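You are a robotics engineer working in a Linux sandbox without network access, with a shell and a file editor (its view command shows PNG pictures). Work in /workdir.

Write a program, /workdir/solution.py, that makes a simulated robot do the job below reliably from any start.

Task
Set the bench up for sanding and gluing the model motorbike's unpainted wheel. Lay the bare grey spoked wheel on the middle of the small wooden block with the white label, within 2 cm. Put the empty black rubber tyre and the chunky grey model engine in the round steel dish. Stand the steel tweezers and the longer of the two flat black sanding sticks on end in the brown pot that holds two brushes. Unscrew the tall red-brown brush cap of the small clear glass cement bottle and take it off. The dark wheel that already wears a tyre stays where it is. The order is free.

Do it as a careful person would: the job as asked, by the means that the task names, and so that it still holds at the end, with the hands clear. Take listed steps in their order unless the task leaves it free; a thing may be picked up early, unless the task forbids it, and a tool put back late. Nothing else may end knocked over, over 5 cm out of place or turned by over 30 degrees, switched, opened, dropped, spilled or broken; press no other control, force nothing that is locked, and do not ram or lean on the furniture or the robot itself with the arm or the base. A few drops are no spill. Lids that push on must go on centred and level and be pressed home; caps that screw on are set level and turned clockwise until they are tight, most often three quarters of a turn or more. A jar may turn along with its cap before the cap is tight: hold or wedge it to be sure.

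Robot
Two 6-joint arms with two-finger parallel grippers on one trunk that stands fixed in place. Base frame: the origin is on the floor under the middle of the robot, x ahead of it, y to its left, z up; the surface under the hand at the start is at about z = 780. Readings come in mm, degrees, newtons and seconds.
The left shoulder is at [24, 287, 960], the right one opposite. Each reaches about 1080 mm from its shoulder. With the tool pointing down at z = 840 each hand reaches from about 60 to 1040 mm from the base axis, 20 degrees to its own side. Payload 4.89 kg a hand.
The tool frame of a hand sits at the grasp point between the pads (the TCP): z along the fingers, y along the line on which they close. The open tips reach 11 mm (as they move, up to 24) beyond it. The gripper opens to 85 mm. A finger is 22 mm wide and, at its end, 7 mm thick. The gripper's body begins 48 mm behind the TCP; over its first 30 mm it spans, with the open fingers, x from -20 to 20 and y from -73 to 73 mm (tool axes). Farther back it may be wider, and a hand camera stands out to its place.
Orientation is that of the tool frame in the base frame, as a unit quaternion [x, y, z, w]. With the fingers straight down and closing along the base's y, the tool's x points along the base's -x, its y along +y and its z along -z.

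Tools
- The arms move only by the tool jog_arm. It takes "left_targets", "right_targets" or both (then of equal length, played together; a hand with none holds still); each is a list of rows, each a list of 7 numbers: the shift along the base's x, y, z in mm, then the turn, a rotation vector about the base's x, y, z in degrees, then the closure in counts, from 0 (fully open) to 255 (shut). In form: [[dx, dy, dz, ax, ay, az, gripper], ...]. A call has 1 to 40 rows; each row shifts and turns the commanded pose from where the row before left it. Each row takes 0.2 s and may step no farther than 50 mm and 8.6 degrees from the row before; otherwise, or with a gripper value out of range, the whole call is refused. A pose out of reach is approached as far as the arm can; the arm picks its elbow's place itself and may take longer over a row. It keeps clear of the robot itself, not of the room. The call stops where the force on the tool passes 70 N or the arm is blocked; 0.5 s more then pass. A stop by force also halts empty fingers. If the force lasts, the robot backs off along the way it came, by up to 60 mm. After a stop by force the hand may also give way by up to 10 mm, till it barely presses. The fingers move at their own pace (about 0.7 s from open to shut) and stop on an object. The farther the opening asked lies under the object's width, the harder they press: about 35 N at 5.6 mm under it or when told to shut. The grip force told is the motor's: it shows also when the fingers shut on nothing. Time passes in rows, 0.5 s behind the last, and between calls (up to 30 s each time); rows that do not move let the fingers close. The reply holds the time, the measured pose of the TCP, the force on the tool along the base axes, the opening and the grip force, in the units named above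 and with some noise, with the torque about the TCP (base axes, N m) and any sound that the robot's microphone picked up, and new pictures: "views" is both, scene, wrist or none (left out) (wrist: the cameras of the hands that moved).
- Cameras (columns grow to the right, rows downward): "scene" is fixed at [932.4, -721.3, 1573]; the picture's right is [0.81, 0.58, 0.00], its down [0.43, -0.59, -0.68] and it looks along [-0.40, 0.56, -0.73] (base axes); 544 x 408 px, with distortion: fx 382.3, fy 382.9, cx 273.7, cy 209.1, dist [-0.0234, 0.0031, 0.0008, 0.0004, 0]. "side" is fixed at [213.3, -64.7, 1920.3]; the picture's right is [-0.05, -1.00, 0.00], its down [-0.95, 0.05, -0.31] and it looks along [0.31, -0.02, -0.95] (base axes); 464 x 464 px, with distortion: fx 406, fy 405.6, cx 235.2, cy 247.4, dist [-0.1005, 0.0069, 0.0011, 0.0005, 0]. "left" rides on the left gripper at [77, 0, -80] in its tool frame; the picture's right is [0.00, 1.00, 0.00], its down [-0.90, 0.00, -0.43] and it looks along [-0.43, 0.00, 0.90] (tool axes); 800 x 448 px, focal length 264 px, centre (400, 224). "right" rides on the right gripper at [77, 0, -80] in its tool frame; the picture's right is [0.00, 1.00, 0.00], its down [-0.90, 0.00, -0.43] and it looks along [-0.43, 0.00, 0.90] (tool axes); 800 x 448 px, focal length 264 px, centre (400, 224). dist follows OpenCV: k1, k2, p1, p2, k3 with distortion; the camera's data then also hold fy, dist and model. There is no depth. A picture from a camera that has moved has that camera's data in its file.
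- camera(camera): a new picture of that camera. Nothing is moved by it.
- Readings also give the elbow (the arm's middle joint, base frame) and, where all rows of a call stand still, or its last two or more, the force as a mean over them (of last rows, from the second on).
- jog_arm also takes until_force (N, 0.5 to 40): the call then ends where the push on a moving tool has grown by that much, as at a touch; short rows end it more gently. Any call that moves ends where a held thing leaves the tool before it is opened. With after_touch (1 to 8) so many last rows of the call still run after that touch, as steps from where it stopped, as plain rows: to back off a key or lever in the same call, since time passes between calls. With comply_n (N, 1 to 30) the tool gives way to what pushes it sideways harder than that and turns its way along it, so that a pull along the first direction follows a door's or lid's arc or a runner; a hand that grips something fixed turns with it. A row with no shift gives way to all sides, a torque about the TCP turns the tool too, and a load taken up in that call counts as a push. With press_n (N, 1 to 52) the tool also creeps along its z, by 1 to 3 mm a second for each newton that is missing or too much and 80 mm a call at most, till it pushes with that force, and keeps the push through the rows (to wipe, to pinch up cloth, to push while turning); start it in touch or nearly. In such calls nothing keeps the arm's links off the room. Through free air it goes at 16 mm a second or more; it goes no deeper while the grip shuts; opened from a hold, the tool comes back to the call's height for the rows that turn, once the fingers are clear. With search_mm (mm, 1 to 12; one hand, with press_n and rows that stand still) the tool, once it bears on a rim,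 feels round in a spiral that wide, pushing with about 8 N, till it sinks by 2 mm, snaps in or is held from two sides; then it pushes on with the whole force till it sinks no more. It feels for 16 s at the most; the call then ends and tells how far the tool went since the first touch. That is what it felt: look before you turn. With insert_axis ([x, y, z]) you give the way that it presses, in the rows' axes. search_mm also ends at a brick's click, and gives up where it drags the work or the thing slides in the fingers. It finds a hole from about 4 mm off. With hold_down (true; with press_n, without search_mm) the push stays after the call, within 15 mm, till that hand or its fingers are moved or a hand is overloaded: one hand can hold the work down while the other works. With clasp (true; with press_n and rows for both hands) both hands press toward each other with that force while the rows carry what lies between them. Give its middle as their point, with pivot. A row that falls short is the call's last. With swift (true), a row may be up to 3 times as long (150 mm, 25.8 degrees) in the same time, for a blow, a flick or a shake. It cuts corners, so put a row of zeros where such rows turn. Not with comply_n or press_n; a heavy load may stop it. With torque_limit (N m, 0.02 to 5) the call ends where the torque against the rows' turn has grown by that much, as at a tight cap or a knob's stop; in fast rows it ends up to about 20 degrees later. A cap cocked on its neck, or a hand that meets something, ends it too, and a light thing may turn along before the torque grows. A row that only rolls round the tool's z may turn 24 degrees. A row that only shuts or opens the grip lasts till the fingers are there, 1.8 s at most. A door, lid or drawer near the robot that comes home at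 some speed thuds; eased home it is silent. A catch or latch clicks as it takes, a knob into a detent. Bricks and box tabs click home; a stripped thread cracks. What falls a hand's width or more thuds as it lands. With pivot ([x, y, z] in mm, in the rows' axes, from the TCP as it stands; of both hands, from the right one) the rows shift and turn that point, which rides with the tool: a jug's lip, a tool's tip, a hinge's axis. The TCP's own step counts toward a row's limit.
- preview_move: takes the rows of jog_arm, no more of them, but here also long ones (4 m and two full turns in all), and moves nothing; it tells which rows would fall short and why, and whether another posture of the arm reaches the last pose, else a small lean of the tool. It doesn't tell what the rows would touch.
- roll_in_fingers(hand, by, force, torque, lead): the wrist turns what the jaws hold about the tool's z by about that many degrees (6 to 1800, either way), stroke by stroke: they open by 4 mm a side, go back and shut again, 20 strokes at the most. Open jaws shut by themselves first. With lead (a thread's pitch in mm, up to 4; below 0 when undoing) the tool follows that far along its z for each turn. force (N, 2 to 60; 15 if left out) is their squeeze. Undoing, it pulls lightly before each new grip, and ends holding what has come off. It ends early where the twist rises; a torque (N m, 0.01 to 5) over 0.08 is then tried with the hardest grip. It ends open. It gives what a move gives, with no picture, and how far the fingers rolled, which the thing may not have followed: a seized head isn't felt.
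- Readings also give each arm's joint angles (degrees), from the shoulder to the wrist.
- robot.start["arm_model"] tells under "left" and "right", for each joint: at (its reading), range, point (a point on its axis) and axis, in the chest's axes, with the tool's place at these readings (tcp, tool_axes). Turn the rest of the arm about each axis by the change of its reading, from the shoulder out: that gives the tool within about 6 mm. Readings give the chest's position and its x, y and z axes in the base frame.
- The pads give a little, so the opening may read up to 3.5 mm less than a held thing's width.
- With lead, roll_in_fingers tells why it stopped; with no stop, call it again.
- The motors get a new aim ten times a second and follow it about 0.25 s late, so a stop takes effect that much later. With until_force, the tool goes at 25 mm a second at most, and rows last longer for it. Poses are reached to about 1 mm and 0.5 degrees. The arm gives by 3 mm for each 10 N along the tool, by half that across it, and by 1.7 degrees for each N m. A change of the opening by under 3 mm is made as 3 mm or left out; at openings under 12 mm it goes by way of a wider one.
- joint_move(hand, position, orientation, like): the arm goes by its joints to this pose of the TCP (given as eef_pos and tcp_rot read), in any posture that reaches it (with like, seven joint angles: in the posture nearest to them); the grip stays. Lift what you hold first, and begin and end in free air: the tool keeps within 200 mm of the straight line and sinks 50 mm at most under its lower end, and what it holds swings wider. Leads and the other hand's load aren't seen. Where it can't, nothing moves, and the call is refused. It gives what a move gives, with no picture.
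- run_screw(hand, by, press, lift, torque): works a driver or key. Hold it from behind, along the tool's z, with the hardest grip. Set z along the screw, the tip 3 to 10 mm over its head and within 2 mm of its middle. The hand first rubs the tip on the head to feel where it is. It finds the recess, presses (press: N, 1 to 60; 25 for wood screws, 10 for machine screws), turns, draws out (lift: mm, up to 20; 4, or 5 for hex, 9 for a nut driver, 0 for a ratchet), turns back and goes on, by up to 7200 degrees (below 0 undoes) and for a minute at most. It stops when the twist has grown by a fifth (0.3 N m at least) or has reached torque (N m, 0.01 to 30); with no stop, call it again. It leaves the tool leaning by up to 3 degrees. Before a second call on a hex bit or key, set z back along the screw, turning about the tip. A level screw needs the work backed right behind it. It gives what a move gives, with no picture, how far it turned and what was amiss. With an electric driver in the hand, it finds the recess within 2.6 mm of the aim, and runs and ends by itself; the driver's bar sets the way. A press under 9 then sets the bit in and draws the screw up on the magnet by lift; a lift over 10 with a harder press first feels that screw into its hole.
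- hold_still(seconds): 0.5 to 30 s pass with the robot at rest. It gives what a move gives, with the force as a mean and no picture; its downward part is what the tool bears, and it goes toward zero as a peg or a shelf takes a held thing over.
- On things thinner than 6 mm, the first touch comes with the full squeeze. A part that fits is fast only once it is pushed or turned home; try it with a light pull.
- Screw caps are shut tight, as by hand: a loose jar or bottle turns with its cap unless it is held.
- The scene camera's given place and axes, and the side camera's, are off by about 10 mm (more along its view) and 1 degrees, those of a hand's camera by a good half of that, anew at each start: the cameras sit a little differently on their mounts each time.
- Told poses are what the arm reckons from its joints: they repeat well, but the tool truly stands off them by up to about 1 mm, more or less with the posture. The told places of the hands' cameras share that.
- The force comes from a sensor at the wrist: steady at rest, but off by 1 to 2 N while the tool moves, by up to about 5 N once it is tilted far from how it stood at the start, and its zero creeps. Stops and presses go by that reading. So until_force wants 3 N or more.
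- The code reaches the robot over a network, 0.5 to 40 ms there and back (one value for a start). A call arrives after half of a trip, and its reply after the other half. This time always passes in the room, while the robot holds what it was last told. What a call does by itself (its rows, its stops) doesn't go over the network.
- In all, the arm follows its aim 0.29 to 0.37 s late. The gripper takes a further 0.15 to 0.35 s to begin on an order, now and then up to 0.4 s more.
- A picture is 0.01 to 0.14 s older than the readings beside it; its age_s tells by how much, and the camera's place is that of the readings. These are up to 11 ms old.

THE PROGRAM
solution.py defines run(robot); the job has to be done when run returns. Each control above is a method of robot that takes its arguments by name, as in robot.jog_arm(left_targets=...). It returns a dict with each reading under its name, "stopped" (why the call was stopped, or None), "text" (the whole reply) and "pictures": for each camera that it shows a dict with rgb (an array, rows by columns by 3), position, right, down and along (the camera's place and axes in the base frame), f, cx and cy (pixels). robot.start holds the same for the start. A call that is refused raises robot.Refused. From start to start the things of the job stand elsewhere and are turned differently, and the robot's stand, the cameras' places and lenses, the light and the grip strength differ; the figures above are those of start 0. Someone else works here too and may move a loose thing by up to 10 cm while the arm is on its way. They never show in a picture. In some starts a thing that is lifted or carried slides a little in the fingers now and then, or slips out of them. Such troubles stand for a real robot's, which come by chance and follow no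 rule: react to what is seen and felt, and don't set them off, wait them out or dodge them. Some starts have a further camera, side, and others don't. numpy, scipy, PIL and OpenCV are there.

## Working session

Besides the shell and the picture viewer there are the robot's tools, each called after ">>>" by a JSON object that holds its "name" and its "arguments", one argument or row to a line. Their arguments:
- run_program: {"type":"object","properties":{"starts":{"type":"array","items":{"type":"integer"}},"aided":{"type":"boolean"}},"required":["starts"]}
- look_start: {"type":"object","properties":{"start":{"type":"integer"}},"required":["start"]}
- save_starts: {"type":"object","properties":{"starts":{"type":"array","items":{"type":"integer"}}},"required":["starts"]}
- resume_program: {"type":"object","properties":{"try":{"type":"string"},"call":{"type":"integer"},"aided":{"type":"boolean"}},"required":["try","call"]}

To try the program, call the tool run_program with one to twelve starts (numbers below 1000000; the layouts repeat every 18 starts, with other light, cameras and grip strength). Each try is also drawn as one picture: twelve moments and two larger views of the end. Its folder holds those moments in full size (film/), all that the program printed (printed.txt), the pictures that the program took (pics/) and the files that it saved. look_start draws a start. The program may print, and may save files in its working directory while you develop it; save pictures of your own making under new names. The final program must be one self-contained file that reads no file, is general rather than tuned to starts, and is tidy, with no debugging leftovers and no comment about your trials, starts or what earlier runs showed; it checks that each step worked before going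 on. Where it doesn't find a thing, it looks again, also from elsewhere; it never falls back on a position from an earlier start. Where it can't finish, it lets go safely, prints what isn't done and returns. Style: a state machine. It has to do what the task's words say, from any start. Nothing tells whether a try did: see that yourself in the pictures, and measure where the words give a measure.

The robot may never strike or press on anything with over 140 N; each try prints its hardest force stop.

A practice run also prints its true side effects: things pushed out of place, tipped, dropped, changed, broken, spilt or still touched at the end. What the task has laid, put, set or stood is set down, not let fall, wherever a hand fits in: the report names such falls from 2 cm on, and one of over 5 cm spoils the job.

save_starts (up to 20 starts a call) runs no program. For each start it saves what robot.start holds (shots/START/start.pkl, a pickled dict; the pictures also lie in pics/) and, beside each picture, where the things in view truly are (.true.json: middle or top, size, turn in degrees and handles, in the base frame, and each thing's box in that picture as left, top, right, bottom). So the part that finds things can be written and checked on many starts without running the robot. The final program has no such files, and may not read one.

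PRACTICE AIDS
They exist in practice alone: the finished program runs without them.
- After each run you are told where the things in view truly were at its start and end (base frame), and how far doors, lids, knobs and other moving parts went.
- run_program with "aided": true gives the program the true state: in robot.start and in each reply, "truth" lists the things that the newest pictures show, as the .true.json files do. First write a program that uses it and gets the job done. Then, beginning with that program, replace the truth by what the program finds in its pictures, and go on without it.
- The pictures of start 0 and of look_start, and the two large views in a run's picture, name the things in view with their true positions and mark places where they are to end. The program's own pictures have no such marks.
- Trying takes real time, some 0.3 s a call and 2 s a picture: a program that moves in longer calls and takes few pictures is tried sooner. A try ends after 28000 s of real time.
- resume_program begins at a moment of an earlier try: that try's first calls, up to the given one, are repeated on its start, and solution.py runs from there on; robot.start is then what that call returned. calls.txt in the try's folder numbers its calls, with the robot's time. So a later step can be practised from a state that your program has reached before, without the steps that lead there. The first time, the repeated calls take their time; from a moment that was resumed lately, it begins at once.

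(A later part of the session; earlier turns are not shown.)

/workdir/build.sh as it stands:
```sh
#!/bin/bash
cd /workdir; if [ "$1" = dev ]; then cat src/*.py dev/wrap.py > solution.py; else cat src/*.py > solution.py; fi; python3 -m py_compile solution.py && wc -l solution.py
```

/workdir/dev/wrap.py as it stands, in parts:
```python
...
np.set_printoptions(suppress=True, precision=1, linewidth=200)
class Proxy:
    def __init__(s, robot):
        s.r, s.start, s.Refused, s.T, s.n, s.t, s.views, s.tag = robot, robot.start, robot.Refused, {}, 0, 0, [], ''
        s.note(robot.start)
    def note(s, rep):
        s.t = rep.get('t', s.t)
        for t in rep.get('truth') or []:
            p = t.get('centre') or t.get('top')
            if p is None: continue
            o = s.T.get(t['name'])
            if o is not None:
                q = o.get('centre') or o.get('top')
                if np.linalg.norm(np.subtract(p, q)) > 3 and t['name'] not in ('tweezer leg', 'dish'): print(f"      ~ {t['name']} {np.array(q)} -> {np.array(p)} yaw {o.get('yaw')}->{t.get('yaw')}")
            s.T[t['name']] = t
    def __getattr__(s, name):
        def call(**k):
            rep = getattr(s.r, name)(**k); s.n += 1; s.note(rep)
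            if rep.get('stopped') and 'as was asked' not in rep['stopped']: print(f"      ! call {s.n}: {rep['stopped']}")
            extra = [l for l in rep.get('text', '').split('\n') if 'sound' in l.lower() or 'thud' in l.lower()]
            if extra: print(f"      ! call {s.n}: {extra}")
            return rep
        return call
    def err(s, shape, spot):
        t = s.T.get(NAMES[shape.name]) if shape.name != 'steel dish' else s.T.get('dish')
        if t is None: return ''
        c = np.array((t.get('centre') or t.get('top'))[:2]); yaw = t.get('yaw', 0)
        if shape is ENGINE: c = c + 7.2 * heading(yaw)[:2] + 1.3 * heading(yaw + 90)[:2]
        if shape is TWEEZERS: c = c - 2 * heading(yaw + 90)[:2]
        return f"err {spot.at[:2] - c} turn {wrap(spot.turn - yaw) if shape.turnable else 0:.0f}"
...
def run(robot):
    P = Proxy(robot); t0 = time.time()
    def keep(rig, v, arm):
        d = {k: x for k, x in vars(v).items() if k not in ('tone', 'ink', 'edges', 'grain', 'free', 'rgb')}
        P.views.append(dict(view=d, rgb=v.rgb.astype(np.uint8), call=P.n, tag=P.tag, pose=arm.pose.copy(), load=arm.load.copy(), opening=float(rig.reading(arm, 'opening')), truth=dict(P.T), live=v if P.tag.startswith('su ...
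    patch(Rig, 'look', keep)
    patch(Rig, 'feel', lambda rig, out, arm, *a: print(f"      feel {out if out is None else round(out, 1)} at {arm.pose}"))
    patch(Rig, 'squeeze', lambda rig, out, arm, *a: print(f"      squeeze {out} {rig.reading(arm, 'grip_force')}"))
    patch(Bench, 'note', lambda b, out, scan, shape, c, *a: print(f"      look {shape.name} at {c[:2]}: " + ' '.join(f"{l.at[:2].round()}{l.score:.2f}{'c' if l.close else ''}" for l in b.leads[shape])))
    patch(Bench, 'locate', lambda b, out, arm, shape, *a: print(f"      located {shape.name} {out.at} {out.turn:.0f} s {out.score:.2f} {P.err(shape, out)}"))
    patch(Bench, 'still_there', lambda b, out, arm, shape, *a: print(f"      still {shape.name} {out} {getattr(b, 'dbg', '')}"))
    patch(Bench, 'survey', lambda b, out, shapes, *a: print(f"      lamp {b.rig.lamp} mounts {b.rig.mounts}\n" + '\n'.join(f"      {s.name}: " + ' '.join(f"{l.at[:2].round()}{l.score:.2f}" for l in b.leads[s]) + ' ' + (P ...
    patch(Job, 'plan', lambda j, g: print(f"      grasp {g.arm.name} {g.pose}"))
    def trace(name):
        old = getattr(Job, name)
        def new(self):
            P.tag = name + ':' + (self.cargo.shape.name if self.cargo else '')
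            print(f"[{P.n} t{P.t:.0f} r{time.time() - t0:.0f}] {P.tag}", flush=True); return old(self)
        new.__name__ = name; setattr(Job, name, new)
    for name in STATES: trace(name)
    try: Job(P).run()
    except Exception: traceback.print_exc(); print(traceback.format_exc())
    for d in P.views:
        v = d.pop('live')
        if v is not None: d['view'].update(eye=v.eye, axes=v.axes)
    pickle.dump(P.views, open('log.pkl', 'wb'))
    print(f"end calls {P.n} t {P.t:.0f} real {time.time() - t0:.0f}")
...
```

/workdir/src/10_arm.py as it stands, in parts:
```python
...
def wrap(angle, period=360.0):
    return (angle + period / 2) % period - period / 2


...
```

View /workdir/runs/016_start1/film.png

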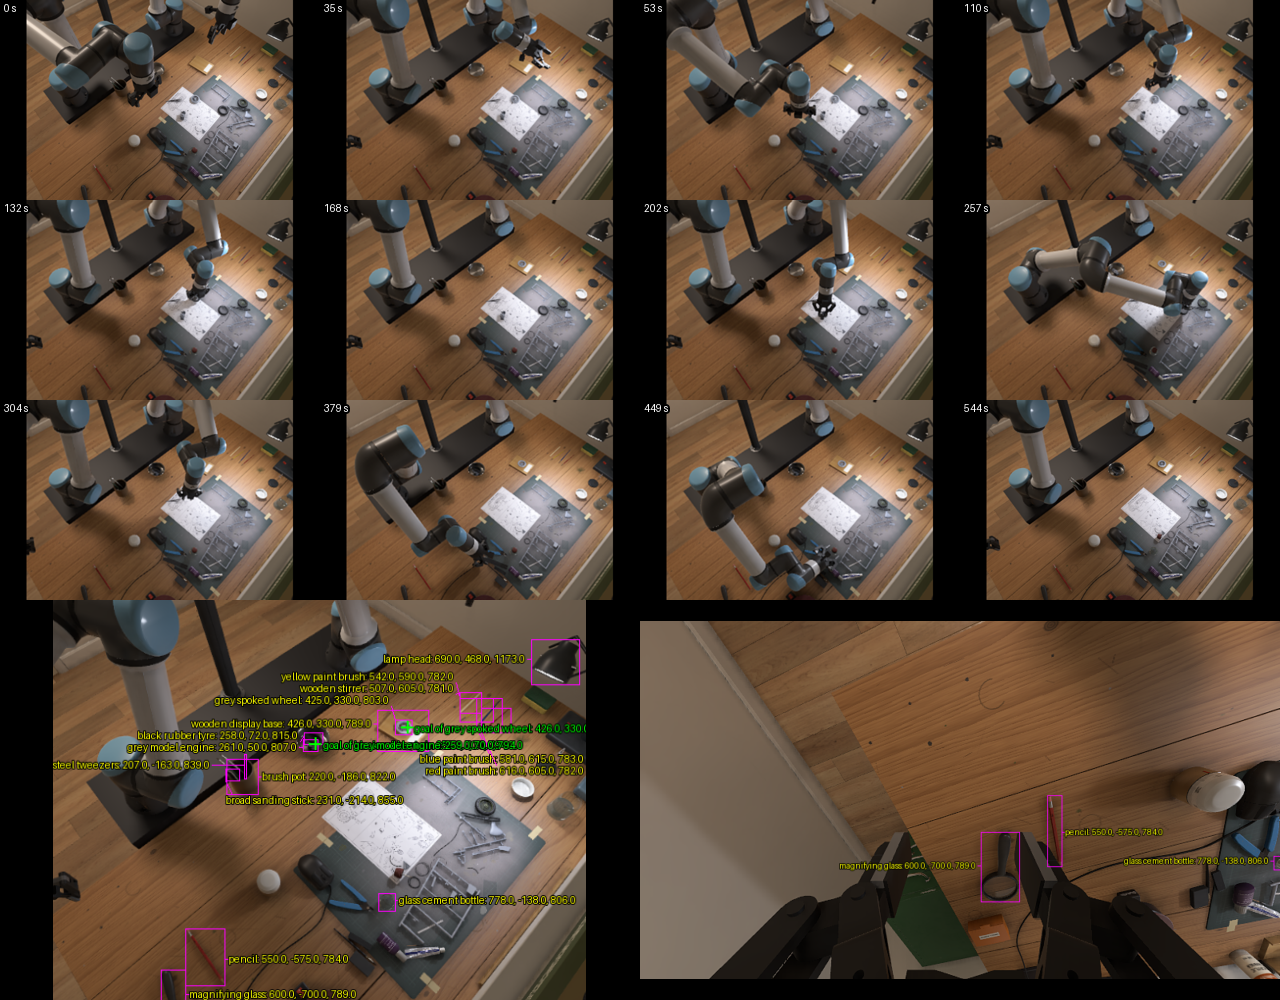

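```bash
cd /workdir && head -130 runs/016_start1/printed.txt | cut -c1-220
```

```text
[0 t0 r0] survey:
      lamp [ 722.9  457.3 1163.2] mounts {'left': array([ -0.7,   0.2,   0. ,   0.8,   0.9, -10. ]), 'right': array([ 0.3, -0.4,  0.3, -0.5,  1.8,  0.4])}
      wheel: [570. 105.]0.65 [788. 300.]0.50 [781.   6.]0.32 [791. -39.]0.27 err [-1.   0.4] turn 0
      tyre: [734. 171.]0.72 [787. 294.]0.38 [ 849. -214.]0.29 [782.   4.]0.28 err [-3.  -0.6] turn 0
      engine: [595. -35.]0.54 [ 853. -207.]0.44 [ 783. -453.]0.34 [776.   3.]0.28 err [ 0.6 -0.1] turn 1
      tweezers: [487.   4.]0.61 [ 688. -328.]0.49 [638. 239.]0.46 [351. 320.]0.46 err [-0.4 -3.2] turn 0
      sanding stick: [ 752. -250.]0.46 [ 753. -268.]0.29 [966. -18.]0.26 [540. 269.]0.26 err [-0.  -0.4] turn -0
      cement bottle: [ 764. -417.]0.53 [ 778. -138.]0.51 [ 212. -500.]0.19 [ 222. -212.]0.18 err [ -14.6 -279.4] turn 0
      wooden block: [425. 329.]0.79 [426. 316.]0.33 [525. 345.]0.32 [867.   9.]0.25 err [-1.4 -0.9] turn 1
      steel dish: [259.  67.]0.67 [868. -82.]0.18 [796. 426.]0.18 [855. -17.]0.17 err [ 0.4 -0.6] turn 0
      brush pot: [ 219. -188.]0.47 [792. 364.]0.18 [779. 370.]0.17 [826. -86.]0.15 err [-1.1 -0.6] turn 1
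[36 t63 r131] find_thing:wheel
      look wooden block at [424.6 329.1]: [525. 345.]0.32 [867.   9.]0.25 [425. 330.]0.79c
      located wooden block [425.  330.  779.6] 98 s 0.79 err [-1. -0.] turn 0
      look wheel at [570.  105.4]: [788. 300.]0.50 [781.   6.]0.32 [791. -39.]0.27 [570. 105.]0.66c
      located wheel [570.5 105.3 782.6] 0 s 0.66 err [-0.5  0.3] turn 0
[53 t115 r186] approach:wheel
      grasp left [570.5 105.3 804.2 -30.    0. ]
      still wheel True 
[57 t121 r194] take:wheel
      feel 11.5 at [569.6 103.8 800.2 -29.9  -0.1]
      squeeze 56.3 20.6
      ~ grey spoked wheel [571. 105. 791.] -> [570. 105. 806.] yaw -141.0->-141.0
[64 t132 r214] carry:wheel
      located wooden block [425.  330.  779.6] 98 s 0.79 err [-1. -0.] turn 0
      ~ grey spoked wheel [570. 105. 806.] -> [454. 320. 836.] yaw -141.0->-131.0
      still wooden block True 
      ~ grey spoked wheel [454. 320. 836.] -> [425. 330. 821.] yaw -131.0->-131.0
[67 t138 r223] set_down:wheel
      ~ grey spoked wheel [425. 330. 821.] -> [426. 330. 804.] yaw -131.0->-131.0
      feel 15.7 at [425.4 330.2 818.9 -20.   -0.1]
[71 t144 r230] check_place:wheel
      look wooden block at [425. 330.]: [555. 330.]0.50 [425. 460.]0.50 [295. 330.]0.50 [425. 200.]0.50 [867.   9.]0.25 [425. 330.]0.78c
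      located wooden block [425.3 330.  779.6] 99 s 0.78 err [-0.7 -0. ] turn 1
[79 t150 r243] find_thing:engine
      look steel dish at [259.4  67.4]: [868. -82.]0.18 [796. 426.]0.18 [855. -17.]0.17 [258.  68.]0.69c
      located steel dish [257.9  68.3 781.1] 0 s 0.69 err [-1.1  0.3] turn 0
      look engine at [595.4 -34.6]: [ 853. -207.]0.44 [ 783. -453.]0.34 [776.   3.]0.28 [596. -35.]0.60c
      located engine [595.9 -34.6 783.5] -47 s 0.60 err [ 1.1 -0.1] turn 1
[96 t178 r285] approach:engine
      grasp left [591.4 -29.7 817.7 -47.2  28. ]
      still engine True 
[101 t192 r304] take:engine
      feel 10.6 at [590.3 -29.3 808.2 -47.5  28. ]
      squeeze 26.3 19.5
      ~ grey model engine [589. -30. 796.] -> [589. -30. 811.] yaw -48.0->-48.0
[109 t204 r333] carry:engine
      located steel dish [257.9  68.3 781.1] 0 s 0.69 err [-1.1  0.3] turn 0
      ~ grey model engine [589. -30. 811.] -> [299.  74. 866.] yaw -48.0->9.0
      still steel dish True 
      ~ grey model engine [299.  74. 866.] -> [259.  52. 842.] yaw 9.0->9.0
[112 t210 r344] set_down:engine
      ~ grey model engine [259.  52. 842.] -> [259.  52. 807.] yaw 9.0->9.0
      feel 14.3 at [259.7  54.3 829.6  10.1  28.1]
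[116 t217 r353] check_place:engine
      look steel dish at [257.9  68.3]: [388.  68.]0.40 [258. 198.]0.40 [128.  68.]0.40 [258. -62.]0.40 [868. -82.]0.18 [796. 426.]0.18 [855. -17.]0.17 [258.  68.]0.67c
      located steel dish [257.9  68.2 780.5] 0 s 0.67 err [-1.1  0.2] turn 0
[124 t225 r368] find_thing:tyre
      located steel dish [257.9  68.2 780.5] 0 s 0.67 err [-1.1  0.2] turn 0
      look tyre at [734.  171.4]: [787. 294.]0.38 [ 849. -214.]0.29 [782.   4.]0.28 [735. 172.]0.77c
      located tyre [735.1 172.4 782.6] 0 s 0.77 err [-1.9  0.4] turn 0
[132 t236 r383] approach:tyre
      grasp right [711.3 181.1 808.1  70.    0. ]
      still tyre True 
[137 t252 r399] take:tyre
      feel 10.7 at [710.  182.6 807.   70.3   0. ]
      ~ black rubber tyre [737. 172. 790.] -> [734. 173. 790.] yaw None->None
      squeeze 9.2 13.5
      ~ black rubber tyre [734. 173. 791.] -> [734. 173. 806.] yaw None->None
[144 t261 r419] carry:tyre
      located steel dish [257.9  68.2 780.5] 0 s 0.67 err [-1.1  0.2] turn 0
      ~ black rubber tyre [734. 173. 806.] -> [293.  50. 854.] yaw None->None
      still steel dish True 
      ~ black rubber tyre [293.  50. 854.] -> [258.  70. 851.] yaw None->None
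[147 t268 r442] set_down:tyre
      ~ black rubber tyre [258.  70. 851.] -> [257.  73. 815.] yaw None->None
      feel 16.4 at [254.2  93.8 822.4  10.1   0. ]
[151 t276 r466] check_place:tyre
      look steel dish at [257.9  68.2]: [388.  68.]0.40 [258. 198.]0.40 [128.  68.]0.40 [258. -62.]0.40 [868. -82.]0.18 [796. 426.]0.18 [855. -17.]0.17 [259.  69.]0.76c [259.  69.]0.76c
      located steel dish [259.   69.1 781. ] 0 s 0.76 err [ 0.  -0.9] turn 0
[159 t284 r480] find_thing:tweezers
      look brush pot at [ 218.9 -187.6]: [792. 364.]0.18 [779. 370.]0.17 [826. -86.]0.15 [ 220. -187.]0.54c
      located brush pot [ 220.1 -187.2  779.6] -158 s 0.54 err [ 0.1 -0.2] turn -3
      look tweezers at [487.2   3.6]: [ 688. -328.]0.49 [638. 239.]0.46 [351. 320.]0.46 [487.   5.]0.68c
      located tweezers [486.8   4.9 781.4] 52 s 0.68 err [-0.8 -1.9] turn -0
[176 t307 r514] approach:tweezers
      grasp left [ 458.   -31.6  807.9 -128.2  -40. ]
      still tweezers True 
[180 t316 r523] take:tweezers
      feel 8.9 at [ 457.9  -32.4  806.  -128.2  -40.2]
      squeeze 3.1 34.5
      ~ steel tweezers [486.   8. 785.] -> [486.   8. 800.] yaw 51.0->51.0
[187 t326 r543] carry:tweezers
      located brush pot [ 220.1 -187.2  779.6] -158 s 0.54 err [ 0.1 -0.2] turn -3
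      ~ steel tweezers [486.   8. 800.] -> [ 231. -226.  918.] yaw 51.0->113.0
      still brush pot True 
      ~ steel tweezers [ 231. -226.  918.] -> [ 205. -162.  927.] yaw 113.0->-79.0
[190 t333 r555] set_down:tweezers
      ~ steel tweezers [ 205. -162.  927.] -> [ 206. -163.  840.] yaw -78.0->-75.0
      feel 16.5 at [ 198.7 -132.8  884.3  -68.5   60.1]
[194 t343 r566] check_place:tweezers
      look brush pot at [ 220.1 -187.2]: [ 350. -187.]0.35 [220. -57.]0.35 [  90. -187.]0.35 [ 220. -317.]0.35 [792. 364.]0.18 [779. 370.]0.17 [826. -86.]0.15 [ 219. -186.]0.47c
      located brush pot [ 219.4 -185.9  780.1] -157 s 0.47 err [-0.6  0.1] turn -2
[202 t351 r579] find_thing:sanding stick
      located brush pot [ 219.4 -185.9  780.1] -157 s 0.47 err [-0.6  0.1] turn -2
      look sanding stick at [ 752.  -250.4]: [966. -18.]0.26 [540. 269.]0.26 [ 752. -251.]0.57c
      located sanding stick [ 751.9 -250.5  782.6] -154 s 0.57 err [-0.1 -0.5] turn -0
[211 t368 r601] approach:sanding stick
      grasp right [ 705.5 -273.   809.8 -154.1  -30. ]
      still sanding stick True 
[215 t379 r610] take:sanding stick
      feel 10.2 at [ 705.9 -273.6  808.5 -154.3  -29.9]
      squeeze 21.6 20.2
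      ~ broad sanding stick [ 752. -250.  785.] -> [ 752. -250.  800.] yaw -154.0->-154.0
[222 t389 r620] carry:sanding stick
      located brush pot [ 219.4 -185.9  780.1] -157 s 0.47 err [-0.6  0.1] turn -2
      ~ broad sanding stick [ 752. -250.  800.] -> [ 232. -216.  956.] yaw -154.0->-67.0
      still brush pot True 
      ~ broad sanding stick [ 232. -216.  956.] -> [ 231. -214.  945.] yaw -67.0->-67.0
[225 t396 r630] set_down:sanding stick
      ~ broad sanding stick [ 231. -214.  946.] -> [ 232. -213.  855.] yaw -67.0->-66.0
      feel 14.2 at [ 226.  -198.8  910.8  -66.8   50.1]
[229 t406 r642] check_place:sanding stick
      look brush pot at [ 219.4 -185.9]: [ 349. -186.]0.35 [219. -56.]0.35 [  89. -186.]0.35 [ 219. -316.]0.35 [792. 364.]0.18 [779. 370.]0.17 [826. -86.]0.15 [ 220. -187.]0.49c
      located brush pot [ 220.3 -186.8  779.9] -157 s 0.49 err [ 0.3 -0.8] turn -2
[237 t416 r658] find_bottle:
      look cement bottle at [ 764.4 -417.4]: [ 778. -138.]0.51 [ 212. -500.]0.19 [ 222. -212.]0.18
      look cement bottle at [ 778. -138.]: [ 212. -500.]0.19 [ 222. -212.]0.18 [ 779. -139.]0.64c
      located cement bottle [ 779.3 -138.6  782.9] 0 s 0.64 err [ 0.3 -0.6] turn 0
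[253 t435 r686] hold_bottle:
```

```bash
cd /workdir && python3 - <<'E'
s=open('dev/wrap.py').read()
s=s.replace("class Proxy:","""import builtins
LOG = open('log.txt', 'w')
def print(*a, **k):
    line = ' '.join(str(x) for x in a); LOG.write(line + '\\n'); LOG.flush()
    if not line.startswith((' ', '[')) or line.startswith('      !'): builtins.print(line[:200])
class Proxy:""")
s=s.replace("""print(f"      ~ {t['name']} {np.array(q)}""","""print(f"      ~{s.n} {t['name']} {np.array(q)}""")
s=s.replace("""            if rep.get('stopped') and""","""            CALLS.write(f"== {s.n} {name} {s.tag}\\n{rep.get('text', '')}\\n")
            if rep.get('stopped') and""").replace("LOG = open('log.txt', 'w')","LOG = open('log.txt', 'w'); CALLS = open('replies.txt', 'w')")
s=s.replace("    pickle.dump(P.views","    CALLS.flush()\n    pickle.dump(P.views")
open('dev/wrap.py','w').write(s)
E
./build.sh dev; du -sh runs/016_start1; df -h /workdir | tail -1
```

```text
1558 solution.py
139M	runs/016_start1
/dev/vda        252G  2.7G   79G   4% /
```

>>> {"name": "run_program", "arguments": {
  "starts": [100,101,102,103,104,105,106,107],
  "aided": true
}}

```text
start 100: the simulator could not run this start; take another

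start 101: the program ran to its end; ended at 717 s after 310 calls; force stops 0; side effects: lamp head was changed; picture: runs/017_start101/film.png
truly, at the start (base frame, mm): grey spoked wheel middle [696.0, -25.0, 791.0], turned 0.0 degrees; wooden display base middle [360.0, 302.0, 789.0], turned 25.0 degrees; black rubber tyre middle [737.0, 222.0, 790.0]; dish top [247.0, 92.0, 794.0], turned 38.0 degrees; grey model engine middle [496.0, 19.0, 793.0], turned -124.0 degrees; steel tweezers middle [661.0, 66.0, 788.0], turned 75.0 degrees; brush pot middle [399.0, -375.0, 822.0], turned -51.0 degrees; broad sanding stick middle [752.0, -200.0, 785.0], turned -154.0 degrees; glass cement bottle middle [779.0, -88.0, 806.0], turned -94.0 degrees; right mouse button middle [606.0, -185.0, 810.0], turned to -0.0 degrees (shut 0.0, open 2.0); left mouse button middle [603.0, -150.0, 810.0], turned to -0.0 degrees (shut 0.0, open 2.0); timer dial middle [525.0, -285.0, 828.0], turned to 0.0 degrees (shut 0.0, open 355.0); scroll wheel middle [612.0, -167.0, 802.0], turned to 0.0 degrees (shut 0.0, open 360.0); black computer mouse middle [580.0, -169.0, 801.0], turned -87.0 degrees; nipper handle middle [709.0, -169.0, 787.0], turned to -0.0 degrees (shut 0.0, open 18.0); brown brush cap middle [779.0, -88.0, 817.0], turned -94.0 degrees
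truly, at the end (base frame, mm): grey spoked wheel middle [360.0, 301.0, 803.0], turned 10.0 degrees; wooden display base middle [360.0, 302.0, 789.0], turned 25.0 degrees; black rubber tyre middle [249.0, 83.0, 814.0]; dish top [248.0, 91.0, 794.0], turned 39.0 degrees; grey model engine middle [228.0, 103.0, 807.0], turned -91.0 degrees; steel tweezers middle [419.0, -356.0, 840.0], turned -143.0 degrees; brush pot middle [399.0, -375.0, 822.0], turned -51.0 degrees; broad sanding stick middle [375.0, -393.0, 855.0], turned -144.0 degrees; glass cement bottle middle [779.0, -88.0, 806.0], turned -94.0 degrees; wooden stirrer middle [507.0, 655.0, 781.0], turned -88.0 degrees; yellow paint brush middle [542.0, 640.0, 782.0], turned -96.0 degrees; lamp head middle [643.0, 555.0, 1173.0], turned to -16.1 degrees (shut -25.0, open 45.0); white paint brush middle [403.0, -396.0, 849.0], turned 31.0 degrees; pencil middle [550.0, -525.0, 784.0], turned -2.0 degrees; green paint brush middle [418.0, -381.0, 848.0], turned 39.0 degrees; magnifying glass middle [600.0, -650.0, 789.0], turned -20.0 degrees
truly, parts that move: right mouse button turns from 0 (shut) to 2 (open) degrees: -0 at the start, -0 to -0 on the way, -0 at the end; left mouse button turns from 0 (shut) to 2 (open) degrees: -0 at the start, -0 to -0 on the way, -0 at the end; timer dial turns from 0 (shut) to 355 (open) degrees: 0 at the start, 0 to 0 on the way, 0 at the end; scroll wheel turns from 0 (shut) to 360 (open) degrees: 0 at the start, 0 to 0 on the way, 0 at the end; nipper handle turns from 0 (shut) to 18 (open) degrees: -0 at the start, -0 to -0 on the way, -0 at the end; lamp head turns from -25 (shut) to 45 (open) degrees: 0 at the start, -16.1 to 0 on the way, -16.1 at the end; tweezer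 leg turns from 0 (shut) to 6 (open) degrees: -0 at the start, -0 to -0 on the way, -0 at the end; turntable switch turns from 0 (shut) to 24 (open) degrees: -0 at the start, -0 to -0 on the way, -0 at the end
set_down: the tweezers did not come to rest in its place
The job is done.
end calls 310 t 717 real 2682

start 102: the simulator could not run this start; take another

start 103: the program ran to its end; ended at 737 s after 341 calls; force stops 0; side effects: none; picture: runs/017_start103/film.png
truly, at the start (base frame, mm): grey spoked wheel middle [871.0, 200.0, 791.0], turned -82.0 degrees; wooden display base middle [545.0, 427.0, 789.0], turned 20.0 degrees; black rubber tyre middle [886.0, 322.0, 790.0]; dish top [399.0, 127.0, 794.0], turned -51.0 degrees; grey model engine middle [783.0, 216.0, 796.0], turned 26.0 degrees; steel tweezers middle [745.0, 107.0, 788.0], turned 117.0 degrees; brush pot middle [377.0, -154.0, 822.0], turned -167.0 degrees; broad sanding stick middle [902.0, -100.0, 785.0], turned -154.0 degrees; glass cement bottle middle [929.0, 12.0, 806.0], turned -94.0 degrees; timer dial middle [675.0, -185.0, 828.0], turned to 0.0 degrees (shut 0.0, open 355.0); green paint brush middle [363.0, -168.0, 848.0], turned -77.0 degrees; white paint brush middle [358.0, -147.0, 848.0], turned -77.0 degrees; kitchen timer middle [675.0, -185.0, 797.0], turned -90.0 degrees; right mouse button middle [756.0, -85.0, 810.0], turned to -0.0 degrees (shut 0.0, open 2.0); black computer mouse middle [730.0, -69.0, 801.0], turned -87.0 degrees; left mouse button middle [753.0, -50.0, 810.0], turned to -0.0 degrees (shut 0.0, open 2.0)
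truly, at the end (base frame, mm): grey spoked wheel middle [544.0, 427.0, 803.0], turned -67.0 degrees; wooden display base middle [545.0, 427.0, 789.0], turned 20.0 degrees; black rubber tyre middle [401.0, 119.0, 815.0]; dish top [400.0, 127.0, 794.0], turned -51.0 degrees; grey model engine middle [407.0, 138.0, 807.0], turned -39.0 degrees; brush pot middle [377.0, -154.0, 822.0], turned -168.0 degrees; broad sanding stick middle [372.0, -125.0, 855.0], turned 97.0 degrees; glass cement bottle middle [930.0, 12.0, 806.0], turned -94.0 degrees; brown brush cap middle [535.0, 68.0, 805.0], turned 85.0 degrees; steel parts dish middle [400.0, 127.0, 801.0], turned -51.0 degrees; white paint brush middle [359.0, -147.0, 847.0], turned -85.0 degrees; green paint brush middle [363.0, -167.0, 847.0], turned -73.0 degrees; black computer mouse middle [730.0, -69.0, 801.0], turned -87.0 degrees; left mouse button middle [753.0, -50.0, 810.0], turned to -0.0 degrees (shut 0.0, open 2.0); tiny black bracket middle [742.0, 168.0, 785.0], turned -85.0 degrees; timer dial middle [675.0, -185.0, 828.0], turned to 0.0 degrees (shut 0.0, open 355.0)
truly, parts that move: timer dial turns from 0 (shut) to 355 (open) degrees: 0 at the start, 0 to 0 on the way, 0 at the end; right mouse button turns from 0 (shut) to 2 (open) degrees: -0 at the start, -0 to -0 on the way, -0 at the end; left mouse button turns from 0 (shut) to 2 (open) degrees: -0 at the start, -0 to -0 on the way, -0 at the end; lamp head turns from -25 (shut) to 45 (open) degrees: 0 at the start, 0 to 0 on the way, 0 at the end; tweezer leg turns from 0 (shut) to 6 (open) degrees: -0 at the start, -0 to 3.1 on the way, -0 at the end; scroll wheel turns from 0 (shut) to 360 (open) degrees: 0 at the start, 0 to 0 on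 the way, 0 at the end; nipper handle turns from 0 (shut) to 18 (open) degrees: -0 at the start, -0 to -0 on the way, -0 at the end
      ! call 187: stopped in row 18 (right hand): the held thing left the tool; the commanded pose is now the measured one
      ! call 187: ['heard: thud']
carry: the right hand was stopped: stopped in row 18 (right hand): the held thing left the tool; the commanded pose is now the measured one
      ! call 341: stopped in row 17 (right hand): the held thing left the tool; the commanded pose is now the measured one
      ! call 341: ['heard: thud']
lay_cap: the right hand was stopped: stopped in row 17 (right hand): the held thing left the tool; the commanded pose is now the measured one
The job is done.
end calls 341 t 737 real 2708

start 104: the simulator could not run this start; take another

start 105: the program ran to its end; ended at 657 s after 292 calls; force stops 0; side effects: none; picture: runs/017_start105/film.png
truly, at the start (base frame, mm): grey spoked wheel middle [739.0, 165.0, 791.0], turned -165.0 degrees; wooden display base middle [354.0, 434.0, 789.0], turned 15.0 degrees; black rubber tyre middle [836.0, 222.0, 790.0]; dish top [423.0, 44.0, 794.0], turned 54.0 degrees; grey model engine middle [582.0, 132.0, 793.0], turned -106.0 degrees; steel tweezers middle [667.0, 26.0, 788.0], turned -137.0 degrees; brush pot middle [398.0, -215.0, 822.0], turned 70.0 degrees; broad sanding stick middle [852.0, -200.0, 785.0], turned -154.0 degrees; glass cement bottle middle [879.0, -88.0, 806.0], turned -94.0 degrees; white paint brush middle [414.0, -203.0, 848.0], turned 160.0 degrees; green paint brush middle [393.0, -196.0, 848.0], turned 160.0 degrees; timer dial middle [625.0, -285.0, 828.0], turned to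 0.0 degrees (shut 0.0, open 355.0); left mouse button middle [703.0, -150.0, 810.0], turned to -0.0 degrees (shut 0.0, open 2.0); right mouse button middle [706.0, -185.0, 810.0], turned to -0.0 degrees (shut 0.0, open 2.0); black computer mouse middle [680.0, -169.0, 801.0], turned -87.0 degrees; kitchen timer middle [625.0, -285.0, 797.0], turned -90.0 degrees
truly, at the end (base frame, mm): grey spoked wheel middle [355.0, 434.0, 803.0], turned -165.0 degrees; wooden display base middle [354.0, 434.0, 789.0], turned 15.0 degrees; black rubber tyre middle [417.0, 46.0, 814.0]; dish top [420.0, 45.0, 794.0], turned 52.0 degrees; grey model engine middle [435.0, 32.0, 807.0], turned -137.0 degrees; steel tweezers middle [377.0, -208.0, 838.0], turned -7.0 degrees; brush pot middle [398.0, -215.0, 822.0], turned 70.0 degrees; broad sanding stick middle [425.0, -227.0, 855.0], turned -24.0 degrees; glass cement bottle middle [878.0, -87.0, 806.0], turned -94.0 degrees; yellow paint brush middle [642.0, 641.0, 782.0], turned -96.0 degrees; blue paint brush middle [681.0, 665.0, 783.0], turned -85.0 degrees; pencil middle [650.0, -525.0, 784.0], turned -2.0 degrees
truly, parts that move: timer dial turns from 0 (shut) to 355 (open) degrees: 0 at the start, 0 to 0 on the way, 0 at the end; left mouse button turns from 0 (shut) to 2 (open) degrees: -0 at the start, -0 to -0 on the way, -0 at the end; right mouse button turns from 0 (shut) to 2 (open) degrees: -0 at the start, -0 to -0 on the way, -0 at the end; lamp head turns from -25 (shut) to 45 (open) degrees: 0 at the start, 0 to 0 on the way, 0 at the end; tweezer leg turns from 0 (shut) to 6 (open) degrees: -0 at the start, -0 to 2.1 on the way, -0 at the end; scroll wheel turns from 0 (shut) to 360 (open) degrees: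 0 at the start, 0 to 0 on the way, 0 at the end; nipper handle turns from 0 (shut) to 18 (open) degrees: -0 at the start, -0 to -0 on the way, -0 at the end; turntable switch turns from 0 (shut) to 24 (open) degrees: -0 at the start, -0 to -0 on the way, -0 at the end
The job is done.
end calls 292 t 657 real 2534

start 106: the program ran to its end; ended at 552 s after 264 calls; force stops 0; side effects: sander coarse is still touched; picture: runs/017_start106/film.png
truly, at the start (base frame, mm): grey spoked wheel middle [632.0, 57.0, 791.0], turned 113.0 degrees; wooden display base middle [389.0, 463.0, 789.0], turned -171.0 degrees; black rubber tyre middle [736.0, 272.0, 790.0]; dish top [384.0, 179.0, 794.0], turned 88.0 degrees; grey model engine middle [642.0, 135.0, 796.0], turned -177.0 degrees; steel tweezers middle [661.0, 177.0, 788.0], turned 1.0 degrees; brush pot middle [227.0, -139.0, 822.0], turned 136.0 degrees; broad sanding stick middle [752.0, -150.0, 785.0], turned -154.0 degrees; glass cement bottle middle [779.0, -38.0, 806.0], turned -94.0 degrees; narrow sprue middle [648.0, 357.0, 787.0], turned -90.0 degrees; timer dial middle [525.0, -235.0, 828.0], turned to 0.0 degrees (shut 0.0, open 355.0); left mouse button middle [603.0, -100.0, 810.0], turned to -0.0 degrees (shut 0.0, open 2.0); right mouse button middle [606.0, -135.0, 810.0], turned to -0.0 degrees (shut 0.0, open 2.0); black computer mouse middle [580.0, -119.0, 801.0], turned -87.0 degrees; scroll wheel middle [612.0, -117.0, 802.0], turned to 0.0 degrees (shut 0.0, open 360.0); tweezer leg middle [653.0, 171.0, 788.0], turned to -0.0 degrees (shut 0.0, open 6.0)
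truly, at the end (base frame, mm): grey spoked wheel middle [389.0, 464.0, 803.0], turned 144.0 degrees; wooden display base middle [389.0, 463.0, 789.0], turned -171.0 degrees; black rubber tyre middle [377.0, 173.0, 814.0]; dish top [381.0, 176.0, 794.0], turned 89.0 degrees; grey model engine middle [392.0, 192.0, 807.0], turned 158.0 degrees; steel tweezers middle [245.0, -119.0, 840.0], turned -142.0 degrees; brush pot middle [227.0, -139.0, 822.0], turned 136.0 degrees; broad sanding stick middle [242.0, -203.0, 962.0], turned 13.0 degrees; glass cement bottle middle [779.0, -38.0, 806.0], turned -94.0 degrees; tweezer leg middle [250.0, -123.0, 847.0], turned to -0.0 degrees (shut 0.0, open 6.0); green paint brush middle [211.0, -132.0, 847.0], turned -132.0 degrees; white paint brush middle [223.0, -121.0, 847.0], turned -135.0 degrees; timer dial middle [525.0, -235.0, 828.0], turned to 0.0 degrees (shut 0.0, open 355.0); kitchen timer middle [525.0, -235.0, 797.0], turned -90.0 degrees; black computer mouse middle [580.0, -119.0, 801.0], turned -87.0 degrees; right mouse button middle [606.0, -135.0, 810.0], turned to -0.0 degrees (shut 0.0, open 2.0)
truly, parts that move: timer dial turns from 0 (shut) to 355 (open) degrees: 0 at the start, 0 to 0 on the way, 0 at the end; left mouse button turns from 0 (shut) to 2 (open) degrees: -0 at the start, -0 to -0 on the way, -0 at the end; right mouse button turns from 0 (shut) to 2 (open) degrees: -0 at the start, -0 to -0 on the way, -0 at the end; scroll wheel turns from 0 (shut) to 360 (open) degrees: 0 at the start, 0 to 0 on the way, 0 at the end; tweezer leg turns from 0 (shut) to 6 (open) degrees: -0 at the start, -0 to -0 on the way, -0 at the end; lamp head turns from -25 (shut) to 45 (open) degrees: 0 at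 the start, 0 to 0 on the way, 0 at the end; nipper handle turns from 0 (shut) to 18 (open) degrees: -0 at the start, -0 to -0 on the way, -0 at the end; turntable switch turns from 0 (shut) to 24 (open) degrees: -0 at the start, -0 to -0 on the way, -0 at the end
set_down: the sanding stick did not come to rest in its place
carry: the left hand was stopped: the arm fell short
carry: the left hand was stopped: the arm fell short
carry: the left hand was stopped: the arm fell short
carry: the left hand was stopped: the arm fell short
carry: the left hand was stopped: the arm fell short
carry: the left hand was stopped: the arm fell short
carry: the left hand was stopped: the arm fell short
Not done: sanding stick
end calls 264 t 552 real 2245

start 107: the program ran to its end; ended at 634 s after 293 calls; force stops 0; side effects: none; picture: runs/017_start107/film.png
truly, at the start (base frame, mm): grey spoked wheel middle [830.0, 26.0, 791.0], turned -75.0 degrees; wooden display base middle [422.0, 357.0, 789.0], turned 53.0 degrees; black rubber tyre middle [837.0, 172.0, 790.0]; dish top [386.0, -196.0, 794.0], turned -51.0 degrees; grey model engine middle [706.0, 93.0, 796.0], turned -156.0 degrees; steel tweezers middle [706.0, -72.0, 788.0], turned 76.0 degrees; brush pot middle [376.0, -441.0, 822.0], turned 165.0 degrees; broad sanding stick middle [852.0, -250.0, 785.0], turned -154.0 degrees; glass cement bottle middle [879.0, -138.0, 806.0], turned -94.0 degrees; timer dial middle [625.0, -335.0, 828.0], turned to 0.0 degrees (shut 0.0, open 355.0); lamp head middle [790.0, 468.0, 1173.0], turned to 0.0 degrees (shut -25.0, open 45.0); kitchen timer middle [625.0, -335.0, 797.0], turned -90.0 degrees; right mouse button middle [706.0, -235.0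, 810.0], turned to -0.0 degrees (shut 0.0, open 2.0); black computer mouse middle [680.0, -219.0, 801.0], turned -87.0 degrees; white paint brush middle [363.0, -426.0, 848.0], turned -105.0 degrees; scroll wheel middle [712.0, -218.0, 802.0], turned to 0.0 degrees (shut 0.0, open 360.0)
truly, at the end (base frame, mm): grey spoked wheel middle [423.0, 356.0, 803.0], turned -65.0 degrees; wooden display base middle [422.0, 357.0, 789.0], turned 53.0 degrees; black rubber tyre middle [382.0, -194.0, 815.0]; dish top [386.0, -196.0, 794.0], turned -50.0 degrees; grey model engine middle [395.0, -212.0, 807.0], turned -154.0 degrees; steel tweezers middle [381.0, -415.0, 840.0], turned -114.0 degrees; brush pot middle [376.0, -442.0, 822.0], turned 165.0 degrees; broad sanding stick middle [367.0, -470.0, 855.0], turned -108.0 degrees; glass cement bottle middle [879.0, -139.0, 806.0], turned -94.0 degrees; green paint brush middle [357.0, -445.0, 847.0], turned -105.0 degrees; white paint brush middle [362.0, -429.0, 847.0], turned -107.0 degrees; tweezer leg middle [387.0, -416.0, 848.0], turned to -0.0 degrees (shut 0.0, open 6.0); wooden stirrer middle [607.0, 605.0, 781.0], turned -88.0 degrees; yellow paint brush middle [642.0, 590.0, 782.0], turned -96.0 degrees; pencil middle [650.0, -575.0, 784.0], turned -2.0 degrees
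truly, parts that move: timer dial turns from 0 (shut) to 355 (open) degrees: 0 at the start, 0 to 0 on the way, 0 at the end; lamp head turns from -25 (shut) to 45 (open) degrees: 0 at the start, 0 to 0 on the way, 0 at the end; right mouse button turns from 0 (shut) to 2 (open) degrees: -0 at the start, -0 to -0 on the way, -0 at the end; scroll wheel turns from 0 (shut) to 360 (open) degrees: 0 at the start, 0 to 0 on the way, 0 at the end; tweezer leg turns from 0 (shut) to 6 (open) degrees: -0 at the start, -0 to -0 on the way, -0 at the end; left mouse button turns from 0 (shut) to 2 (open) degrees: -0 at the start, -0 to -0 on the way, -0 at the end; nipper handle turns from 0 (shut) to 18 (open) degrees: -0 at the start, -0 to -0 on the way, -0 at the end; turntable switch turns from 0 (shut) to 24 (open) degrees: -0 at the start, -0 to -0 on the way, -0 at the end
The job is done.
end calls 293 t 634 real 2503
```

```bash
cd /workdir && for s in 101 103 105 106 107; do echo == $s; grep -m1 'lamp ' runs/017_start$s/log.txt | cut -c1-200; done; grep -n 'lamp' runs/017_start101/log.txt | cut -c1-200; grep -n -A12 'set_down:tweezers' runs/017_start101/log.txt | cut -c1-200 | head -50; grep -h 'located' runs/017*/log.txt | sort -u -k2,2 -k3,9 | awk '{print $2,$3}' | uniq -c | head -0
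```

```text
== 101
      lamp [ 744.6  512.9 1187.7] mounts {'left': array([ 0.8,  0. , -0.1, -2.5, -3.2, -9.2]), 'right': array([-0. , -0.4, -0. ,  5.8,  0.5,  5.6])}
== 103
      lamp [ 849.2  591.1 1152.5] mounts {'left': array([ 0.3,  0.3, -0.1, -2.2,  4. , -1.1]), 'right': array([-0.3,  0. ,  0. ,  0.6,  8.7, -2.4])}
== 105
      lamp [ 804.7  503.4 1152.8] mounts {'left': array([ 0.1,  0.5, -0.1,  4. ,  1.6,  1.6]), 'right': array([ 0.1,  0.3, -0. ,  2.3, -3. , -4.4])}
== 106
      lamp [ 624.  476. 1128.] mounts {'left': array([ 0.2, -0.2,  0.8,  6.4, -1.5,  2.9]), 'right': array([ 0.3, -0. , -0.5, -3.5, -7.7, -5.4])}
== 107
      lamp [ 802.8  449.7 1154.4] mounts {'left': array([ 1. , -0.1,  0.4,  0.9, -6.5, -3.2]), 'right': array([ -0.1,  -0. ,  -0.1,  -3.5,   3.1, -10.9])}
2:      lamp [ 744.6  512.9 1187.7] mounts {'left': array([ 0.8,  0. , -0.1, -2.5, -3.2, -9.2]), 'right': array([-0. , -0.4, -0. ,  5.8,  0.5,  5.6])}
176:      ~310 lamp head [ 690.  518. 1173.] -> [ 643.  555. 1173.] yaw None->None
104:[192 t431 r2059] set_down:tweezers
105-      ~194 steel tweezers [ 387. -396.  925.] -> [ 386. -394.  890.] yaw 72.0->75.0
106-      feel 68.1 at [ 395.1 -384.3  945.  -112.2   40. ]
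107-set_down: the tweezers did not come to rest in its place
108-[194 t436 r2069] recover:tweezers
109-      ~195 steel tweezers [ 386. -394.  890.] -> [ 387. -395.  925.] yaw 75.0->72.0
110-[195 t438 r2074] carry:tweezers
111-      ~196 steel tweezers [ 387. -395.  925.] -> [ 407. -285.  970.] yaw 72.0->85.0
112-      ~198 steel tweezers [ 407. -285.  970.] -> [ 471. -343.  970.] yaw 85.0->84.0
113-      ~200 steel tweezers [ 471. -343.  970.] -> [ 395. -385.  970.] yaw 84.0->84.0
114-      ~202 steel tweezers [ 395. -384.  970.] -> [ 332. -327.  970.] yaw 84.0->83.0
115-      look brush pot at [ 399.8 -373.9]: [ 530. -374.]0.35 [ 400. -244.]0.35 [ 270. -374.]0.35 [ 400. -504.]0.35 [ 208. -468.]0.15 [810.  26.]0.12 [778. 176.]0.12 [ 398. -377.]0.52c
116-      located brush pot [ 398.2 -377.2  779.9] -52 s 0.52 err [-0.8 -2.2] turn -1
--
120:[206 t458 r2128] set_down:tweezers
121-      ~208 steel tweezers [ 419. -356.  926.] -> [ 419. -357.  840.] yaw -151.0->-150.0
122-      feel 19.4 at [ 445.6 -340.6  887.5 -141.5   60.2]
123-[210 t470 r2149] check_place:tweezers
124-      look brush pot at [ 398.2 -377.2]: [ 528. -377.]0.35 [ 398. -247.]0.35 [ 268. -377.]0.35 [ 398. -507.]0.35 [ 208. -468.]0.15 [810.  26.]0.12 [778. 176.]0.12 [ 399. -376.]0.48c
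125-      located brush pot [ 398.8 -376.1  779.6] -54 s 0.48 err [-0.2 -1.1] turn -3
126-[218 t485 r2177] find_thing:sanding stick
127-      located brush pot [ 398.8 -376.1  779.6] -54 s 0.48 err [-0.2 -1.1] turn -3
128-      look sanding stick at [ 751.7 -199.3]: [542. 317.]0.27 [966.  33.]0.23 [ 753. -200.]0.57c
129-      located sanding stick [ 752.6 -199.8  782.6] -154 s 0.57 err [0.6 0.2] turn -0
130-[227 t507 r2217] approach:sanding stick
131-      grasp left [ 706.3 -222.3  809.8 -154.1  -30. ]
132-      still sanding stick True 
```

```bash
cd /workdir && sed -n '/take:tweezers/,/find_thing:sanding/p' runs/017_start103/log.txt | cut -c1-200; sed -n '/lift_cap/,$p' runs/017_start103/log.txt | cut -c1-200; sed -n '/take:sanding/,$p' runs/017_start106/log.txt | cut -c1-200 | head -40
```

```text
[179 t387 r1947] take:tweezers
      feel 11.7 at [768.6  72.1 810.6 -64.1 -29.8]
      squeeze 3.7 39.9
      ~186 steel tweezers [745. 107. 788.] -> [745. 107. 803.] yaw 116.0->116.0
[186 t402 r1989] carry:tweezers
      located brush pot [ 376.1 -152.8  779.6] -172 s 0.53 err [-0.9  1.2] turn -5
      ~187 steel tweezers [745. 107. 803.] -> [536. -44. 784.] yaw 116.0->-154.0
      ! call 187: stopped in row 18 (right hand): the held thing left the tool; the commanded pose is now the measured one
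      ! call 187: ['heard: thud']
carry: the right hand was stopped: stopped in row 18 (right hand): the held thing left the tool; the commanded pose is now the measured one
[187 t407 r2000] recover:tweezers
[189 t410 r2005] find_thing:tweezers
      located brush pot [ 376.1 -152.8  779.6] -172 s 0.53 err [-0.9  1.2] turn -5
      look tweezers at [518.9 -41. ]: [749. 109.]1.00 [649. -41.]0.50 [519.  89.]0.50 [389. -41.]0.50 [ 519. -171.]0.50 [879. 109.]0.50 [749. 239.]0.50 [619. 109.]0.50 [749. -21.]0.50 [789. 389.]0.50 
      look tweezers at [748.7 108.6]: [649. -41.]0.50 [519.  89.]0.50 [389. -41.]0.50 [ 519. -171.]0.50 [879. 109.]0.50 [749. 239.]0.50 [619. 109.]0.50 [749. -21.]0.50 [789. 389.]0.50 [568. 359.]0.50 
      look tweezers at [648.9 -41. ]: [519.  89.]0.50 [389. -41.]0.50 [ 519. -171.]0.50 [879. 109.]0.50 [749. 239.]0.50 [619. 109.]0.50 [749. -21.]0.50 [789. 389.]0.50 [568. 359.]0.50 [529. -51.]0.55c
      look tweezers at [539.6 -46.1]: [519.  89.]0.50 [389. -41.]0.50 [ 519. -171.]0.50 [879. 109.]0.50 [749. 239.]0.50 [619. 109.]0.50 [749. -21.]0.50 [789. 389.]0.50 [568. 359.]0.50 [529. -51.]0.55c
      located tweezers [536.8 -47.4 781.1] -155 s 0.64 err [ 1.7 -5.2] turn -1
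[221 t458 r2101] approach:tweezers
      grasp right [576.2 -28.8 808.4  25.3 -30. ]
      still tweezers True 
[225 t468 r2115] take:tweezers
      feel 9.1 at [576.9 -27.7 806.7  25.4 -30. ]
      squeeze 3.7 40.0
      ~232 steel tweezers [537. -45. 784.] -> [537. -45. 799.] yaw -153.0->-153.0
[232 t480 r2136] carry:tweezers
      located brush pot [ 376.1 -152.8  779.6] -172 s 0.53 err [-0.9  1.2] turn -5
      ~233 steel tweezers [537. -45. 799.] -> [ 369. -116.  919.] yaw -153.0->-79.0
      still brush pot True 
      ~235 steel tweezers [ 369. -116.  919.] -> [ 377. -182.  931.] yaw -79.0->94.0
[235 t489 r2155] set_down:tweezers
      ~237 steel tweezers [ 377. -182.  931.] -> [ 377. -181.  844.] yaw 94.0->95.0
      feel 16.7 at [ 384.4 -212.7  881.5   98.3   70. ]
      ~238 steel tweezers [ 377. -181.  844.] -> [ 375. -182.  840.] yaw 95.0->100.0
[239 t500 r2176] check_place:tweezers
      look brush pot at [ 376.1 -152.8]: [ 506. -153.]0.35 [376. -23.]0.35 [ 246. -153.]0.35 [ 376. -283.]0.35 [ 224. -138.]0.11 [ 376. -153.]0.52c
      located brush pot [ 375.7 -153.3  779.6] -172 s 0.52 err [-1.3  0.7] turn -4
[247 t512 r2200] find_thing:sanding stick
[336 t719 r2663] lift_cap:
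      ~337 brown brush cap [929.  13. 826.] -> [928.  14. 875.] yaw -29.0->-31.0
      feel None at [927.5   1.2 905.2  85.   35. ]
[337 t723 r2677] release_bottle:
[340 t732 r2696] lay_cap:
      ~341 brown brush cap [928.  14. 874.] -> [535.  67. 809.] yaw -31.0->86.0
      ! call 341: stopped in row 17 (right hand): the held thing left the tool; the commanded pose is now the measured one
      ! call 341: ['heard: thud']
lay_cap: the right hand was stopped: stopped in row 17 (right hand): the held thing left the tool; the commanded pose is now the measured one
[341 t737 r2707] recover:
The job is done.
end calls 341 t 737 real 2708
[214 t455 r2034] take:sanding stick
      feel 9.8 at [ 706.7 -173.5  808.1 -153.8  -30.3]
      squeeze 21.7 19.5
      ~221 broad sanding stick [ 752. -150.  785.] -> [ 752. -150.  801.] yaw -153.0->-153.0
[221 t467 r2054] carry:sanding stick
      located brush pot [ 226.4 -140.9  780.5] 139 s 0.51 err [-0.6 -1.9] turn 3
      ~222 broad sanding stick [ 752. -150.  801.] -> [ 203. -170.  953.] yaw -153.0->-132.0
      still brush pot True 
      ~224 broad sanding stick [ 203. -170.  953.] -> [ 203. -169.  940.] yaw -132.0->-137.0
[224 t478 r2076] set_down:sanding stick
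      ~226 broad sanding stick [ 203. -169.  940.] -> [ 203. -169.  932.] yaw -137.0->-135.0
      feel 92.2 at [ 217.9 -152.8  989.2 -131.3   50.3]
set_down: the sanding stick did not come to rest in its place
[226 t480 r2082] recover:sanding stick
      ~227 broad sanding stick [ 203. -169.  932.] -> [ 203. -168.  942.] yaw -135.0->-134.0
[227 t482 r2085] carry:sanding stick
      ~228 broad sanding stick [ 203. -168.  942.] -> [ 190. -143.  976.] yaw -134.0->-22.0
carry: the left hand was stopped: the arm fell short
[228 t487 r2094] recover:sanding stick
[229 t488 r2097] carry:sanding stick
      ~230 broad sanding stick [ 190. -143.  976.] -> [ 381. -102.  907.] yaw -22.0->-122.0
      ~232 broad sanding stick [ 381. -102.  907.] -> [ 414. -181.  907.] yaw -122.0->-122.0
      ~234 broad sanding stick [ 414. -181.  907.] -> [ 328. -186.  907.] yaw -122.0->-122.0
      ~236 broad sanding stick [ 328. -186.  907.] -> [ 295. -107.  907.] yaw -122.0->-122.0
      look brush pot at [ 356.4 -140.9]: [226. -11.]0.35 [  96. -141.]0.35 [ 226. -271.]0.35 [204. 470.]0.19 [636. 450.]0.18 [805.  63.]0.15 [ 222. -140.]0.41
      ~238 broad sanding stick [ 295. -107.  907.] -> [ 188. -136.  956.] yaw -122.0->-15.0
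carry: the left hand was stopped: the arm fell short
[238 t508 r2141] recover:sanding stick
[239 t510 r2144] carry:sanding stick
      ~240 broad sanding stick [ 188. -136.  956.] -> [210.  31. 907.] yaw -15.0->-69.0
      ~242 broad sanding stick [210.  31. 907.] -> [294.   9. 908.] yaw -69.0->-69.0
      ~244 broad sanding stick [294.  10. 908.] -> [245. -62. 908.] yaw -69.0->-69.0
      ~246 broad sanding stick [245. -62. 908.] -> [162. -41. 908.] yaw -69.0->-69.0
      look brush pot at [226.4 -10.9]: [  96. -141.]0.35 [ 226. -271.]0.35 [204. 470.]0.19 [636. 450.]0.18 [805.  63.]0.15 [ 226. -138.]0.47
      ~248 broad sanding stick [162. -41. 908.] -> [ 173. -152.  945.] yaw -69.0->15.0
      ~250 broad sanding stick [ 173. -152.  945.] -> [204. -70. 942.] yaw 15.0->15.0
      ~252 broad sanding stick [204. -70. 942.] -> [ 272. -123.  942.] yaw 15.0->15.0
      ~252 green paint brush [ 208. -136.  847.] -> [ 211. -132.  847.] yaw -132.0->-132.0
      ~254 broad sanding stick [ 272. -123.  942.] -> [ 243. -204.  942.] yaw 15.0->15.0
      look brush pot at [ 226.2 -137.6]: [  96. -141.]0.35 [ 226. -271.]0.35 [204. 470.]0.19 [636. 450.]0.18 [805.  63.]0.15 [ 227. -140.]0.51c
```

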